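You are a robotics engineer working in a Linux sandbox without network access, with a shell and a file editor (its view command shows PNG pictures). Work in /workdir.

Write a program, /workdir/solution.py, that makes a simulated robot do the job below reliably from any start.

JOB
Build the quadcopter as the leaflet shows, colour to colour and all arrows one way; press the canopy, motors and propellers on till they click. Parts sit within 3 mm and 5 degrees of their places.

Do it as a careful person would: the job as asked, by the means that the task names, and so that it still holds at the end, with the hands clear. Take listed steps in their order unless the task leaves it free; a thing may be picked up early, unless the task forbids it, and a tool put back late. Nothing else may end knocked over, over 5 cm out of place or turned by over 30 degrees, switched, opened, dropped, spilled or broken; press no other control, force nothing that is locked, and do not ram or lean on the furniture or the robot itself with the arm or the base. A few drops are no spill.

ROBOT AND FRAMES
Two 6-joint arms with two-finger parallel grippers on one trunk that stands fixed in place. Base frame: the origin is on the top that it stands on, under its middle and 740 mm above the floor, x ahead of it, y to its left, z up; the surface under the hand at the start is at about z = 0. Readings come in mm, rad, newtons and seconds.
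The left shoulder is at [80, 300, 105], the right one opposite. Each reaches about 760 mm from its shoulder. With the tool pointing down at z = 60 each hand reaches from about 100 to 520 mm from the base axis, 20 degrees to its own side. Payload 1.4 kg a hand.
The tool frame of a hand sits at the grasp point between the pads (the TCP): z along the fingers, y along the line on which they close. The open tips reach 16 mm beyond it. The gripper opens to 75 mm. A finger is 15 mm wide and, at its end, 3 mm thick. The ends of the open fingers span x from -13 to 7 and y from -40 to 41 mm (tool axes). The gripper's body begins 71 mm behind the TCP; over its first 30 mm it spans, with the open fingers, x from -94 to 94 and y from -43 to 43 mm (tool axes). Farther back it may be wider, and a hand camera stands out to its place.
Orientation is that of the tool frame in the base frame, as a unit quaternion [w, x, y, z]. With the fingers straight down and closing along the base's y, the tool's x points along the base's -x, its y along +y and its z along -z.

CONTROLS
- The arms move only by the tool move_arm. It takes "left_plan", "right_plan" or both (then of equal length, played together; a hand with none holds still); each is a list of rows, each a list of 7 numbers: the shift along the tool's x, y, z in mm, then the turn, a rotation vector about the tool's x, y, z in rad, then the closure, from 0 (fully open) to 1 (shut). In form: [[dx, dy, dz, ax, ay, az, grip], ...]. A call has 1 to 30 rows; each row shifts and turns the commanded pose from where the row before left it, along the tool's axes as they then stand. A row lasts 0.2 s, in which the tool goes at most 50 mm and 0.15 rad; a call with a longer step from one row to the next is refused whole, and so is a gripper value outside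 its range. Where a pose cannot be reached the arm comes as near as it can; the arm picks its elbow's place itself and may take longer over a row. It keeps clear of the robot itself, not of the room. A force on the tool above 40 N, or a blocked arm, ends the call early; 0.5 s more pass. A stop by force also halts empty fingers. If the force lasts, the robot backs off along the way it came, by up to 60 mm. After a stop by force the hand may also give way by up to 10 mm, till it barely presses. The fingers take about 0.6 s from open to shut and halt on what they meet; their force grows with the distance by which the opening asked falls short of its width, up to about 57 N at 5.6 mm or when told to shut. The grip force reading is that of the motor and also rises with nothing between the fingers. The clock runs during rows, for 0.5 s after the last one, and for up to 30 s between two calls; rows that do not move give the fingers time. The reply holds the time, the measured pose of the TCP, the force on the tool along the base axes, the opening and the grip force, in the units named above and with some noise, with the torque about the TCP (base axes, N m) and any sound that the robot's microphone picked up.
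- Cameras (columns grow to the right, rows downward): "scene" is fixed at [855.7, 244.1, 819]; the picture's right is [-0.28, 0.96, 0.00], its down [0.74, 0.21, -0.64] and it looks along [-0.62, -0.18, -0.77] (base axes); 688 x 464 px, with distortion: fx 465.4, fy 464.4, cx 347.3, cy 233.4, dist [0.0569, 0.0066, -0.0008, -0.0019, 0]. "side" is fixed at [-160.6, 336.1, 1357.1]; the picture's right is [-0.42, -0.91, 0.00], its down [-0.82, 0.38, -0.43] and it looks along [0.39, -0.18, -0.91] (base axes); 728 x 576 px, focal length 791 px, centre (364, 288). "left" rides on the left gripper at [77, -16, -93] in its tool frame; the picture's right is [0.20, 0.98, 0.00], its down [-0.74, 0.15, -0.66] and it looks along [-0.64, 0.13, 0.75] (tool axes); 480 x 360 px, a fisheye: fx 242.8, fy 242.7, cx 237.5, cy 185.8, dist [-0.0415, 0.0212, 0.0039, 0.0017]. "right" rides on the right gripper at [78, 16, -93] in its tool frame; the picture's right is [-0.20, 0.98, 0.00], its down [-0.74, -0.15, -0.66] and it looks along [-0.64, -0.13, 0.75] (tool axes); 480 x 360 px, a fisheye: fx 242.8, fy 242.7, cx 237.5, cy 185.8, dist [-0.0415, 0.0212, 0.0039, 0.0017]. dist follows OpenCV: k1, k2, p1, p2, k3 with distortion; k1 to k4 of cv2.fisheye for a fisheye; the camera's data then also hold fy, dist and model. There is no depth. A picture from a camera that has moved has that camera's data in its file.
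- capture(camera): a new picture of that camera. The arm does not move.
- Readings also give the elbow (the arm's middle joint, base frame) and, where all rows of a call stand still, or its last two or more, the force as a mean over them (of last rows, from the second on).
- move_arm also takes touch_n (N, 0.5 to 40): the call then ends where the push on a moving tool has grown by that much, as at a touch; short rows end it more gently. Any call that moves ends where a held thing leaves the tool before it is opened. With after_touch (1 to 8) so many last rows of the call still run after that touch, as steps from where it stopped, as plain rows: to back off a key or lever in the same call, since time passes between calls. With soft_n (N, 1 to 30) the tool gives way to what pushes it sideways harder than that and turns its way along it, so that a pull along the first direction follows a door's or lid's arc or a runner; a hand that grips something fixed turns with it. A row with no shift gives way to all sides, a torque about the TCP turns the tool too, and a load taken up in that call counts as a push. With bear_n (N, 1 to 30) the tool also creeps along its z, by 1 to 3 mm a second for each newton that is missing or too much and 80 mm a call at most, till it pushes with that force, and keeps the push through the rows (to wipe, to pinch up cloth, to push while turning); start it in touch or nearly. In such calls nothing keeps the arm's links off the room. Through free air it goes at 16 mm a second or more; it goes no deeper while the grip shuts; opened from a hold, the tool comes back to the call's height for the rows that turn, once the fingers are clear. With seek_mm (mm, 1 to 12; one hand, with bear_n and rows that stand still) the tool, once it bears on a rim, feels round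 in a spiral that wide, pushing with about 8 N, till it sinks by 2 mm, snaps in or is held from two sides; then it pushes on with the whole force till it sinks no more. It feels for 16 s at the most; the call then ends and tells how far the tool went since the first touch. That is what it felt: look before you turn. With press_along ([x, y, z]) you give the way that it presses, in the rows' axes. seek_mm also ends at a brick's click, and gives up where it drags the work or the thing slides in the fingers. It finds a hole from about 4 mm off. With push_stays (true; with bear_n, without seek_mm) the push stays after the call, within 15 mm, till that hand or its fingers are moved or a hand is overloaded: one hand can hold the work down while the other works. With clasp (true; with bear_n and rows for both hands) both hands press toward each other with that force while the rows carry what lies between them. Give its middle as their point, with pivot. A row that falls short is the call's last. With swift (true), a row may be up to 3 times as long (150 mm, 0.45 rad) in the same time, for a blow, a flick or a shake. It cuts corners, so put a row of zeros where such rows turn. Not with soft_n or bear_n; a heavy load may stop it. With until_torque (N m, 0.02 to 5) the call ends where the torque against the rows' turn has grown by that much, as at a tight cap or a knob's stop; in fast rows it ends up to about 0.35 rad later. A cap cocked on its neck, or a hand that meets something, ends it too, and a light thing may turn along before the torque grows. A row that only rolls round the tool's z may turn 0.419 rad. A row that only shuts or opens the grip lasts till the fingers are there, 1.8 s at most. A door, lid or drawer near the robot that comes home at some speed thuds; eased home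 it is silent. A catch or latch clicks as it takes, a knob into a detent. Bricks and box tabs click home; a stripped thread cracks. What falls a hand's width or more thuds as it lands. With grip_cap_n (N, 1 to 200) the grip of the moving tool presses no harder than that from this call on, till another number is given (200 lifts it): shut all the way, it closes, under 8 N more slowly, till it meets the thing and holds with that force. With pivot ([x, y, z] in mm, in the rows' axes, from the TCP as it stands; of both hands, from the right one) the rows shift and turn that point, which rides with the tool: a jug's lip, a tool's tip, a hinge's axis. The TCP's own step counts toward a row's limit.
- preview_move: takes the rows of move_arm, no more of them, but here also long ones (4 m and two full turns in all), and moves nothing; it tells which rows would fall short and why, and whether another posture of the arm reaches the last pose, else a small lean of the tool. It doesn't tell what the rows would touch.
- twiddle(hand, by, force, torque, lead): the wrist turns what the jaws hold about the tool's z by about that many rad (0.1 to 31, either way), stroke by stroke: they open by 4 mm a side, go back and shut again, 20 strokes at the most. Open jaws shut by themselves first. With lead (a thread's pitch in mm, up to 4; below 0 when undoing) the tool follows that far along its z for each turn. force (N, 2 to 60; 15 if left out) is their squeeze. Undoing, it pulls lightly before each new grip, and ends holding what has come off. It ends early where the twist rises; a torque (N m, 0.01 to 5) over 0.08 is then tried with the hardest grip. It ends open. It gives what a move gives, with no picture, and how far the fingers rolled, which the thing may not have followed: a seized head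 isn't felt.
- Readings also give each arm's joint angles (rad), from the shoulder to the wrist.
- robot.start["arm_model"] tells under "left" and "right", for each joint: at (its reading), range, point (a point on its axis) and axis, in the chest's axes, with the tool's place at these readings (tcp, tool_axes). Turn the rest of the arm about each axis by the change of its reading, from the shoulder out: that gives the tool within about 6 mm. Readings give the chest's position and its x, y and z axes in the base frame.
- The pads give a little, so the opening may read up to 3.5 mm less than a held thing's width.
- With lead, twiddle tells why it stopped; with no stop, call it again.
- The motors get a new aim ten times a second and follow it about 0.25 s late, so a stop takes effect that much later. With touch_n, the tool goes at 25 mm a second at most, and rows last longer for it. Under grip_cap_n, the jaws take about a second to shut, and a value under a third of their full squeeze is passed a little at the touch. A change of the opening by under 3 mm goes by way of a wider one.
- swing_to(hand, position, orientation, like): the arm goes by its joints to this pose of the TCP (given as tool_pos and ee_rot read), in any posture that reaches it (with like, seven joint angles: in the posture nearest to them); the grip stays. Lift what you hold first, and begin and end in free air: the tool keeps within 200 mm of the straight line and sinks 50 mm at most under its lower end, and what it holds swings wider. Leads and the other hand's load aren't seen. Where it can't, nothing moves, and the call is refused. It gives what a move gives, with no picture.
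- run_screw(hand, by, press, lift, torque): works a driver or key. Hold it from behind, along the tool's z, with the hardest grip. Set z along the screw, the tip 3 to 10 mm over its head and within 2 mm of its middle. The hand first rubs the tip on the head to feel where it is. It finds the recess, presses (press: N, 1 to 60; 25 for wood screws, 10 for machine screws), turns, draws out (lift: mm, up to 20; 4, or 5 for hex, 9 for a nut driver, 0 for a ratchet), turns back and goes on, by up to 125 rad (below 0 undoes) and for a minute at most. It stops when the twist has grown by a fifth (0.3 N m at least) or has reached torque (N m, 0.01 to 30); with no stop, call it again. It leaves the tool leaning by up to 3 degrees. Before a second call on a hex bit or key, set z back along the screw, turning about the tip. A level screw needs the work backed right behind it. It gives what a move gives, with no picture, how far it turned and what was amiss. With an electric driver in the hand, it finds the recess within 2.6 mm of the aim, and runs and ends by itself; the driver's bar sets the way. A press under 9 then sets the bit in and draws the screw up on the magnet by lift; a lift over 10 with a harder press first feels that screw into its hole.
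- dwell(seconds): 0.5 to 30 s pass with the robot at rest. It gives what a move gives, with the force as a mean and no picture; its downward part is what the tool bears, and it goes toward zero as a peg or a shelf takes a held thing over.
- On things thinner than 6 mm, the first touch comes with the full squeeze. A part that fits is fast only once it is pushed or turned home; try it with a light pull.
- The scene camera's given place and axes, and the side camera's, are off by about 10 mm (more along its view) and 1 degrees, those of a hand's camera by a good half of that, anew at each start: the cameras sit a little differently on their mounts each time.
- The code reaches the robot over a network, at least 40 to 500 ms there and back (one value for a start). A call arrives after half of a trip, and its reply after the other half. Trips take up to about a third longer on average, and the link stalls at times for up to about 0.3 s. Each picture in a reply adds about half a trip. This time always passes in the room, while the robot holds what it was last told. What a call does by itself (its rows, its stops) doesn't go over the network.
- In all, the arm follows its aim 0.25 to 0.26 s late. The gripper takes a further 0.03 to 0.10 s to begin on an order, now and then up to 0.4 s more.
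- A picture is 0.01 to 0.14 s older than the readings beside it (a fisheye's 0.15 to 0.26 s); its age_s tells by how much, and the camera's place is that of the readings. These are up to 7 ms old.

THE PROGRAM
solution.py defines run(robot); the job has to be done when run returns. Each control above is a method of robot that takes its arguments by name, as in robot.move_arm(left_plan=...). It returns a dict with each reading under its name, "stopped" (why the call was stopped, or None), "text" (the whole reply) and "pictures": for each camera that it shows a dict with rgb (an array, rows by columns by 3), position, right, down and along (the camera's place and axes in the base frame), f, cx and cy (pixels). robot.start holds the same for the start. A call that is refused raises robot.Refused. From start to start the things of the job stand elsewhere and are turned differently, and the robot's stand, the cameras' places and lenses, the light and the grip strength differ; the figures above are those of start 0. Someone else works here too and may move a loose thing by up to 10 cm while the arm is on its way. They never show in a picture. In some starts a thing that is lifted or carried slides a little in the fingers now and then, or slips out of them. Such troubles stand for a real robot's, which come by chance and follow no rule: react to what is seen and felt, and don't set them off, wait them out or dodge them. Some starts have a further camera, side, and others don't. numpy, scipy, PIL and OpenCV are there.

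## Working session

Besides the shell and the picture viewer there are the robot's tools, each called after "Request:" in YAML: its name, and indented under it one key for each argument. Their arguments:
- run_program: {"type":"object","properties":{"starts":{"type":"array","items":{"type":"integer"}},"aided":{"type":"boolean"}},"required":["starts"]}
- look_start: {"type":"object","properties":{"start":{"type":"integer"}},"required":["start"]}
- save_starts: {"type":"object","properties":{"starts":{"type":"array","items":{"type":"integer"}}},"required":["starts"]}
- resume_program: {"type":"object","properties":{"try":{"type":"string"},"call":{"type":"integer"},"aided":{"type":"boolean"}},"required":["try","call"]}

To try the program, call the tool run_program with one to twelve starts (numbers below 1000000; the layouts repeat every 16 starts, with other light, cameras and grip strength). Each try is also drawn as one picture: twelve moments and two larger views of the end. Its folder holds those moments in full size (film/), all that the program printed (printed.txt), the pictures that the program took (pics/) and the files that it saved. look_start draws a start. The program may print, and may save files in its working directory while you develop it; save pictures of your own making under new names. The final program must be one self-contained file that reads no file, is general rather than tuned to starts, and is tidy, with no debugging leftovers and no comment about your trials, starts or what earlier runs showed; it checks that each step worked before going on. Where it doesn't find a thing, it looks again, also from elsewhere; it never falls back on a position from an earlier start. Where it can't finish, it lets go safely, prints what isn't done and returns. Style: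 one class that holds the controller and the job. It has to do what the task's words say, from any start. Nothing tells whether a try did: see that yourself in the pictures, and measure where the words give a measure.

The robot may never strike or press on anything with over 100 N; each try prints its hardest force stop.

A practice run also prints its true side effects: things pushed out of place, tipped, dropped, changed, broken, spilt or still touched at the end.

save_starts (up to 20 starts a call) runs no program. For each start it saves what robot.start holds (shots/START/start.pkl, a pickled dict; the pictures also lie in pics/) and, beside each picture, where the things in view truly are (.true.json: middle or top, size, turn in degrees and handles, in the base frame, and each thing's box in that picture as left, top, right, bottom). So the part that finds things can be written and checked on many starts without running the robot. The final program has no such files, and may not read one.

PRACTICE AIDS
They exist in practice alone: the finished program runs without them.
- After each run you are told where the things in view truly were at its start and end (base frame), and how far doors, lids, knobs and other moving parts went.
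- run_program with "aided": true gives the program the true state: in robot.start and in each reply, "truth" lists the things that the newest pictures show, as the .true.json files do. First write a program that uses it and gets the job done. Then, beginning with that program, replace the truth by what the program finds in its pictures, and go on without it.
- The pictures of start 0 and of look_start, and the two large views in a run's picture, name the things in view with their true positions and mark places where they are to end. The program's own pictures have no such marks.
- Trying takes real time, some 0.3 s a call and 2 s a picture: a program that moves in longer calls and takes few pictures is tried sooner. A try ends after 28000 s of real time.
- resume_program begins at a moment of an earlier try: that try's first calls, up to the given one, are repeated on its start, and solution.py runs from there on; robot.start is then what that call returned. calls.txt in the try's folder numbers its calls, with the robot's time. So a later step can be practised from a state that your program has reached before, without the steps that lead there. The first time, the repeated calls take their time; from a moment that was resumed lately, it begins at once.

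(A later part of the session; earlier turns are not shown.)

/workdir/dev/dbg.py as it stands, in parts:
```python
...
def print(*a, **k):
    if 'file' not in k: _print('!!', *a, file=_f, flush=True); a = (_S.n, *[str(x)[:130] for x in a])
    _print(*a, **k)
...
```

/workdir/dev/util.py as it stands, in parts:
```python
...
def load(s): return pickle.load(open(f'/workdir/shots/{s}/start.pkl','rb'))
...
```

View /workdir/v/a.png

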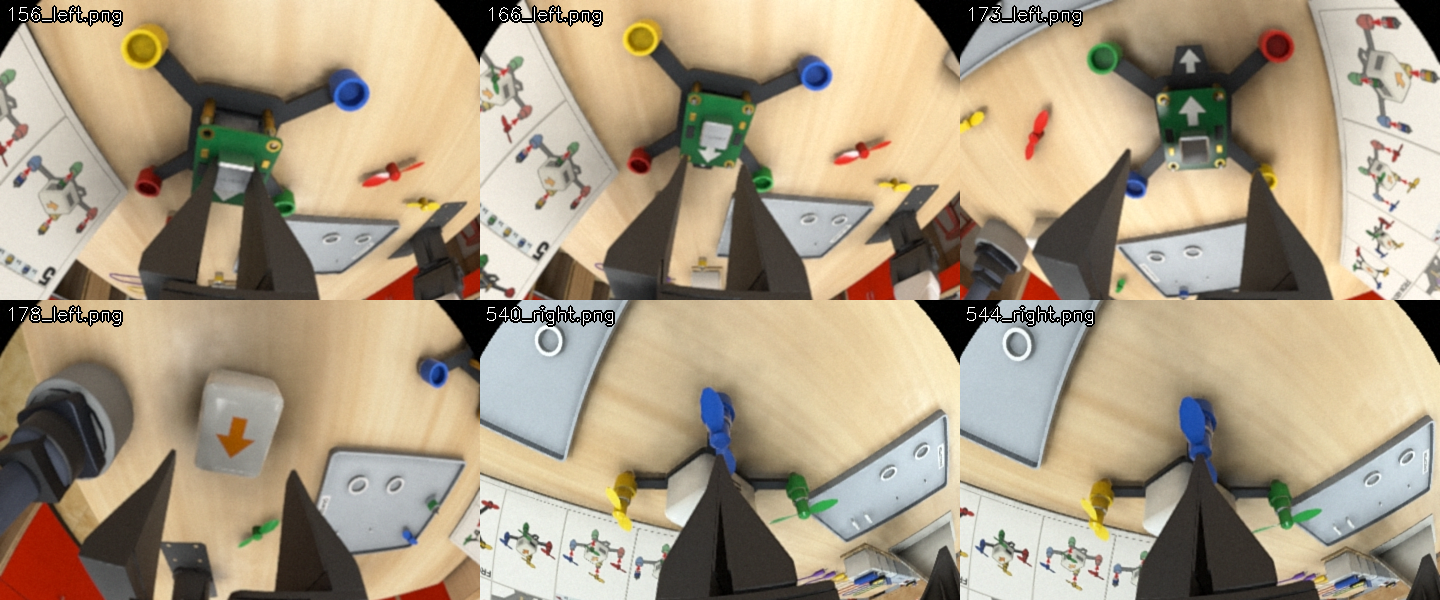

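View /workdir/v/b.png

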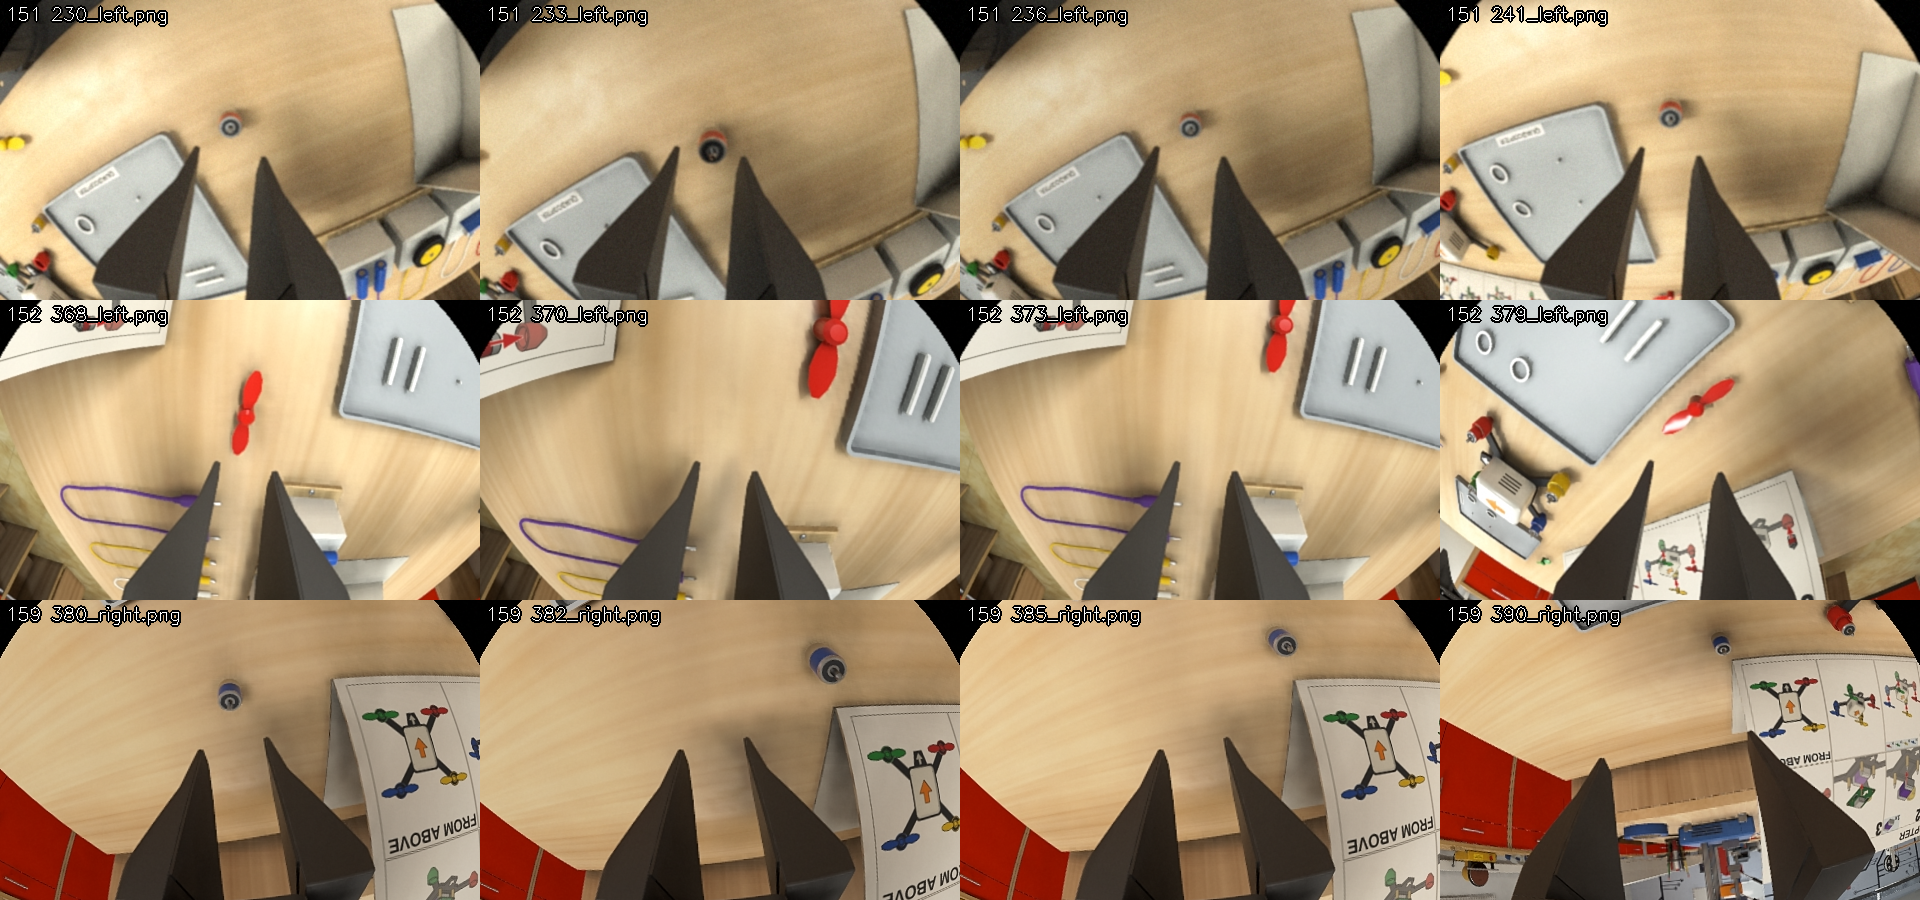

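Request:
run_program:
  starts: [161,162,163,166]

```text
start 161: the program ran to its end; ended at 852 s after 490 calls; force stops 0; side effects: none; picture: runs/038_start161/film.png
truly, at the start (base frame, mm): quadcopter frame middle [179.0, -16.0, 22.0], turned 83.0 degrees; flight battery middle [481.0, 243.0, 9.0], turned 62.0 degrees; flight board middle [330.0, 257.0, 15.0], turned -151.0 degrees; canopy middle [390.0, -255.0, 26.0], turned -90.0 degrees; red motor middle [330.0, 22.0, 15.0], turned 116.0 degrees; green motor middle [156.0, -143.0, 15.0], turned 125.0 degrees; yellow motor middle [394.0, 133.0, 19.0], turned 61.0 degrees; blue motor middle [262.0, -228.0, 19.0], turned -105.0 degrees; red propeller middle [339.0, -52.0, 8.0], turned 29.0 degrees; green propeller middle [486.0, -259.0, 8.0], turned 82.0 degrees; yellow propeller middle [394.0, 61.0, 8.0], turned 169.0 degrees; blue propeller middle [331.0, -361.0, 9.0], turned 45.0 degrees; second quadcopter tray middle [330.0, -255.0, 6.0], turned -90.0 degrees; first quadcopter tray middle [320.0, 200.0, 6.0], turned -89.0 degrees; purple plug middle [536.0, 401.0, 7.0], turned 90.0 degrees; yellow plug middle [538.0, 517.0, 7.0], turned 90.0 degrees
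truly, at the end (base frame, mm): quadcopter frame middle [176.0, -17.0, 22.0], turned 83.0 degrees; flight battery middle [176.0, -18.0, 25.0], turned 83.0 degrees; flight board middle [176.0, -18.0, 43.0], turned 83.0 degrees; canopy middle [176.0, -17.0, 38.0], turned 83.0 degrees; red motor middle [230.0, -86.0, 31.0], turned 109.0 degrees; green motor middle [245.0, 37.0, 31.0], turned 148.0 degrees; yellow motor middle [107.0, -72.0, 31.0], turned -22.0 degrees; blue motor middle [122.0, 52.0, 31.0], turned -48.0 degrees; red propeller middle [230.0, -86.0, 47.0], turned 54.0 degrees; green propeller middle [245.0, 37.0, 47.0], turned 68.0 degrees; yellow propeller middle [107.0, -72.0, 47.0], turned 98.0 degrees; blue propeller middle [122.0, 52.0, 47.0], turned 128.0 degrees; second quadcopter tray middle [330.0, -255.0, 6.0], turned -90.0 degrees; first quadcopter tray middle [320.0, 200.0, 6.0], turned -89.0 degrees; purple plug middle [536.0, 401.0, 7.0], turned 90.0 degrees; purple plug middle [536.0, 459.0, 7.0], turned 90.0 degrees
yellow motor: the yellow motor is not where it was last seen
The quadcopter is built.

start 162: the program ran to its end; ended at 972 s after 561 calls; force stops 0; side effects: none; picture: runs/038_start162/film.png
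truly, at the start (base frame, mm): quadcopter frame middle [364.0, -42.0, 22.0], turned -94.0 degrees; flight battery middle [366.0, 151.0, 13.0], turned 91.0 degrees; flight board middle [298.0, 167.0, 14.0], turned 11.0 degrees; canopy middle [315.0, -285.0, 26.0], turned 92.0 degrees; red motor middle [477.0, 76.0, 15.0], turned -179.0 degrees; green motor middle [482.0, -210.0, 15.0], turned -161.0 degrees; yellow motor middle [170.0, -177.0, 15.0], turned 40.0 degrees; blue motor middle [213.0, 19.0, 15.0], turned 130.0 degrees; red propeller middle [342.0, 328.0, 8.0], turned -97.0 degrees; green propeller middle [150.0, -5.0, 8.0], turned -26.0 degrees; yellow propeller middle [426.0, 298.0, 9.0], turned -143.0 degrees; blue propeller middle [415.0, -166.0, 12.0], turned -28.0 degrees; second quadcopter tray middle [326.0, -246.0, 6.0], turned -88.0 degrees; first quadcopter tray middle [330.0, 195.0, 6.0], turned -90.0 degrees; purple plug middle [536.0, 401.0, 7.0], turned 90.0 degrees; purple plug middle [536.0, 459.0, 7.0], turned 90.0 degrees
truly, at the end (base frame, mm): quadcopter frame middle [365.0, -41.0, 22.0], turned -95.0 degrees; flight battery middle [364.0, -41.0, 25.0], turned 85.0 degrees; flight board middle [365.0, -41.0, 43.0], turned -95.0 degrees; canopy middle [365.0, -41.0, 38.0], turned -95.0 degrees; red motor middle [308.0, 26.0, 31.0], turned -152.0 degrees; green motor middle [297.0, -97.0, 31.0], turned 162.0 degrees; yellow motor middle [432.0, 15.0, 31.0], turned 153.0 degrees; blue motor middle [421.0, -108.0, 31.0], turned 153.0 degrees; red propeller middle [308.0, 26.0, 47.0], turned -60.0 degrees; green propeller middle [297.0, -97.0, 47.0], turned 25.0 degrees; yellow propeller middle [432.0, 15.0, 47.0], turned 145.0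 degrees; blue propeller middle [421.0, -108.0, 47.0], turned 24.0 degrees; second quadcopter tray middle [326.0, -246.0, 6.0], turned -88.0 degrees; first quadcopter tray middle [330.0, 195.0, 6.0], turned -90.0 degrees; purple plug middle [536.0, 401.0, 7.0], turned 90.0 degrees; purple plug middle [536.0, 459.0, 7.0], turned 90.0 degrees
red propeller: stopped in row 11 (left hand): the held thing left the tool; the commanded pose is now the measured one
The quadcopter is built.

start 163: the program ran to its end; ended at 844 s after 510 calls; force stops 0; side effects: none; picture: runs/038_start163/film.png
truly, at the start (base frame, mm): quadcopter frame middle [313.0, 42.0, 22.0], turned -85.0 degrees; flight battery middle [164.0, 175.0, 9.0], turned 77.0 degrees; flight board middle [377.0, 314.0, 18.0], turned -180.0 degrees; canopy middle [325.0, -130.0, 26.0], turned 175.0 degrees; red motor middle [289.0, 163.0, 15.0], turned 100.0 degrees; green motor middle [176.0, 117.0, 15.0], turned 135.0 degrees; yellow motor middle [186.0, -8.0, 15.0], turned 69.0 degrees; blue motor middle [14.0, -169.0, 15.0], turned -175.0 degrees; red propeller middle [117.0, 67.0, 8.0], turned 153.0 degrees; green propeller middle [243.0, -293.0, 8.0], turned -21.0 degrees; yellow propeller middle [221.0, 399.0, 9.0], turned 66.0 degrees; blue propeller middle [180.0, -75.0, 12.0], turned -172.0 degrees; first quadcopter tray middle [280.0, 295.0, 6.0], turned -90.0 degrees; quadcopter leaflet middle [538.0, 137.0, 133.0], turned -85.0 degrees; second quadcopter tray middle [280.0, -155.0, 6.0], turned -90.0 degrees; purple plug middle [486.0, 501.0, 7.0], turned 90.0 degrees
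truly, at the end (base frame, mm): quadcopter frame middle [313.0, 40.0, 22.0], turned -84.0 degrees; flight battery middle [312.0, 40.0, 25.0], turned 96.0 degrees; flight board middle [312.0, 40.0, 43.0], turned -84.0 degrees; canopy middle [313.0, 40.0, 38.0], turned -85.0 degrees; red motor middle [245.0, 95.0, 31.0], turned 73.0 degrees; green motor middle [257.0, -28.0, 31.0], turned 133.0 degrees; yellow motor middle [368.0, 108.0, 31.0], turned 65.0 degrees; blue motor middle [380.0, -16.0, 31.0], turned -138.0 degrees; red propeller middle [245.0, 95.0, 47.0], turned 126.0 degrees; green propeller middle [257.0, -28.0, 47.0], turned 50.0 degrees; yellow propeller middle [368.0, 108.0, 47.0], turned -39.0 degrees; blue propeller middle [380.0, -16.0, 47.0], turned -54.0 degrees; first quadcopter tray middle [280.0, 294.0, 6.0], turned -90.0 degrees; second quadcopter tray middle [280.0, -155.0, 6.0], turned -90.0 degrees; purple plug middle [486.0, 501.0, 7.0], turned 90.0 degrees; quadcopter leaflet middle [538.0, 137.0, 133.0], turned -85.0 degrees
The quadcopter is built.

start 166: the program ran to its end; ended at 872 s after 605 calls; force stops 0; side effects: none; picture: runs/038_start166/film.png
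truly, at the start (base frame, mm): quadcopter frame middle [398.0, 134.0, 22.0], turned 177.0 degrees; flight battery middle [362.0, 260.0, 9.0], turned 158.0 degrees; flight board middle [368.0, 484.0, 17.0], turned 117.0 degrees; canopy middle [390.0, -55.0, 26.0], turned -90.0 degrees; red motor middle [271.0, 109.0, 15.0], turned 138.0 degrees; green motor middle [375.0, 20.0, 19.0], turned 35.0 degrees; yellow motor middle [207.0, 382.0, 15.0], turned -167.0 degrees; blue motor middle [197.0, 126.0, 15.0], turned 128.0 degrees; red propeller middle [471.0, 444.0, 8.0], turned -40.0 degrees; green propeller middle [137.0, -101.0, 8.0], turned 157.0 degrees; yellow propeller middle [84.0, 428.0, 8.0], turned 123.0 degrees; blue propeller middle [452.0, 10.0, 9.0], turned 8.0 degrees; first quadcopter tray middle [330.0, 395.0, 6.0], turned -90.0 degrees; quadcopter leaflet middle [636.0, 235.0, 133.0], turned -85.0 degrees; second quadcopter tray middle [330.0, -55.0, 6.0], turned -90.0 degrees; purple plug middle [536.0, 601.0, 7.0], turned 90.0 degrees
truly, at the end (base frame, mm): quadcopter frame middle [394.0, 131.0, 22.0], turned 178.0 degrees; flight battery middle [394.0, 131.0, 25.0], turned -2.0 degrees; flight board middle [394.0, 131.0, 43.0], turned 177.0 degrees; canopy middle [394.0, 131.0, 38.0], turned 176.0 degrees; red motor middle [459.0, 191.0, 31.0], turned 106.0 degrees; green motor middle [335.0, 196.0, 31.0], turned 84.0 degrees; yellow motor middle [454.0, 67.0, 31.0], turned 92.0 degrees; blue motor middle [330.0, 72.0, 31.0], turned 145.0 degrees; red propeller middle [459.0, 191.0, 47.0], turned -77.0 degrees; green propeller middle [335.0, 196.0, 47.0], turned 163.0 degrees; yellow propeller middle [454.0, 67.0, 47.0], turned -126.0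 degrees; blue propeller middle [330.0, 72.0, 47.0], turned 73.0 degrees; first quadcopter tray middle [330.0, 395.0, 6.0], turned -90.0 degrees; second quadcopter tray middle [330.0, -55.0, 6.0], turned -90.0 degrees; quadcopter leaflet middle [636.0, 235.0, 133.0], turned -85.0 degrees; purple plug middle [536.0, 601.0, 7.0], turned 90.0 degrees
The quadcopter is built.
```

```bash
cd /workdir; md5sum solution.py runs/038_start166/solution.py runs/037_start148/solution.py; python - <<'E'
import cv2,numpy as np,glob,json,os
D={161:[(176,-17,83),(176,-18,83),(176,-18,83),(176,-17,83),(230,-86),(245,37),(107,-72),(122,52)],
162:[(365,-41,-95),(364,-41,85),(365,-41,-95),(365,-41,-95),(308,26),(297,-97),(432,15),(421,-108)],
163:[(313,40,-84),(312,40,96),(312,40,-84),(313,40,-85),(245,95),(257,-28),(368,108),(380,-16)],
166:[(394,131,178),(394,131,-2),(394,131,177),(394,131,176),(459,191),(335,196),(454,67),(330,72)]}
cups=[-62-62j,62-62j,-62+62j,62+62j]
for s,(f,*p) in D.items():
    c=complex(*f[:2]); r=np.exp(1j*np.radians(f[2]))
    d=[abs(complex(*q[:2])-c) for q in p[:3]]+[abs(complex(*q)-c-r*k) for q,k in zip(p[3:],cups)]
    a=[abs((p[0][2]-f[2]+90)%180-90)]+[abs((q[2]-f[2]+180)%360-180) for q in p[1:3]]
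    print(s,'worst mm %.1f'%max(d),'worst deg',max(a))
def tile(f,t):
    im=cv2.resize(cv2.imread(f)[:300],None,fx=.75,fy=.75); cv2.putText(im,t,(5,20),0,.5,(0,0,0),3); cv2.putText(im,t,(5,20),0,.5,(255,255,255),1); return im
rows=[]
for r,p,lo in (('038_start161',(394,133),250),('038_start162',(342,328),350),('037_start159',(483,-344),386)):
    fs=sorted(glob.glob(f'runs/{r}/pics/*.png'))
    out=[k for k,f in enumerate(fs) if int(os.path.basename(f)[:3])>=lo and (r[-3:]=='159' or np.hypot(*(np.array(json.load(open(f[:-4]+'.json'))['position'])[:2]-p))<105)]
    k=out[0]; rows.append(np.hstack([tile(f,r[-3:]+' '+os.path.basename(f)) for f in fs[k:k+5]]))
cv2.imwrite('v/b.png',np.vstack(rows))
E
```

```text
5f37d0954e78f8932caad7651403d629  solution.py
5f37d0954e78f8932caad7651403d629  runs/038_start166/solution.py
5f37d0954e78f8932caad7651403d629  runs/037_start148/solution.py
161 worst mm 1.0 worst deg 0
162 worst mm 1.0 worst deg 0
163 worst mm 1.4 worst deg 1
166 worst mm 1.2 worst deg 2
```

View /workdir/v/b.png

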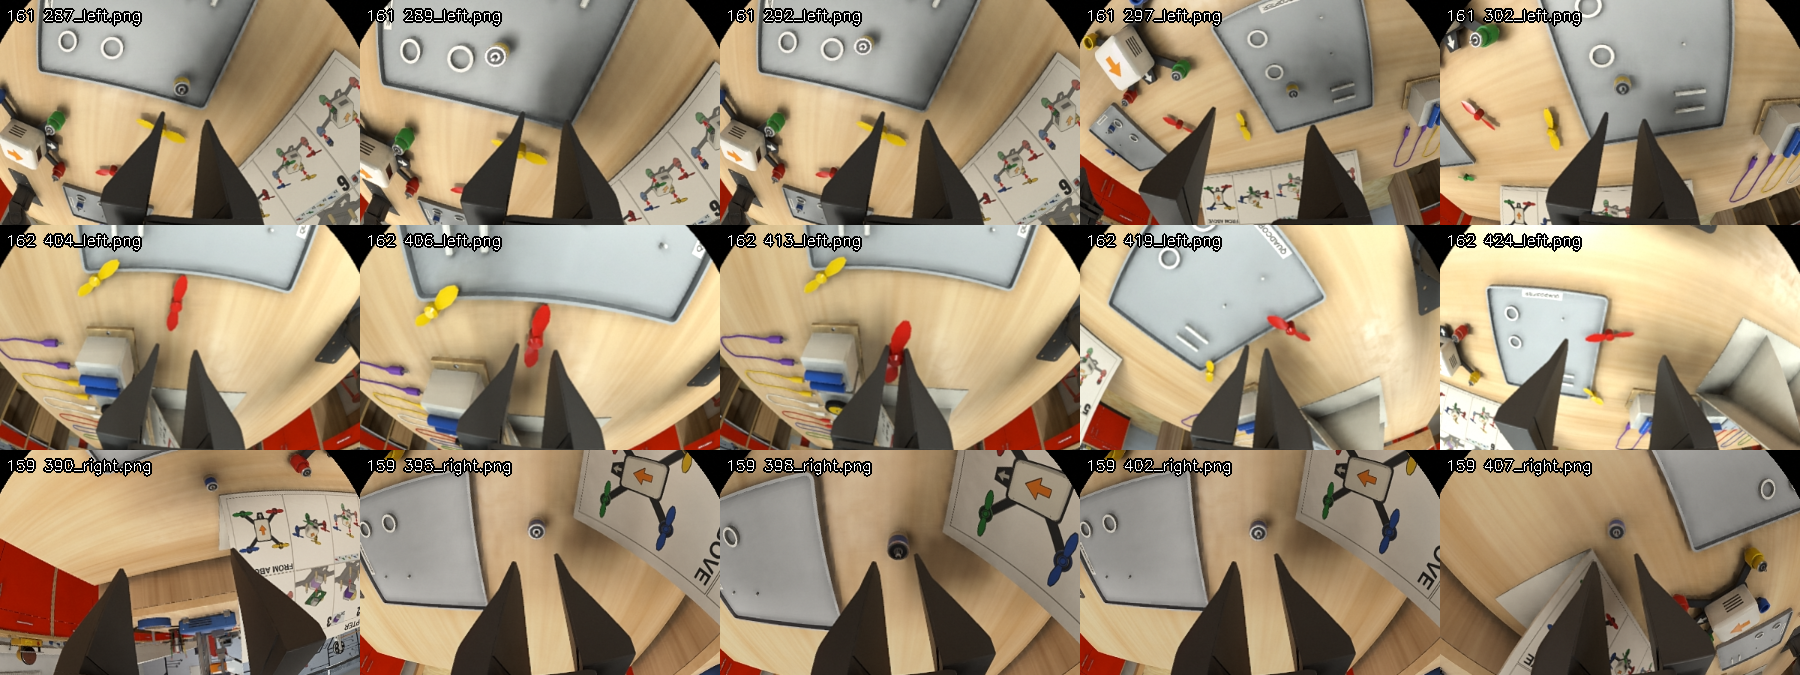

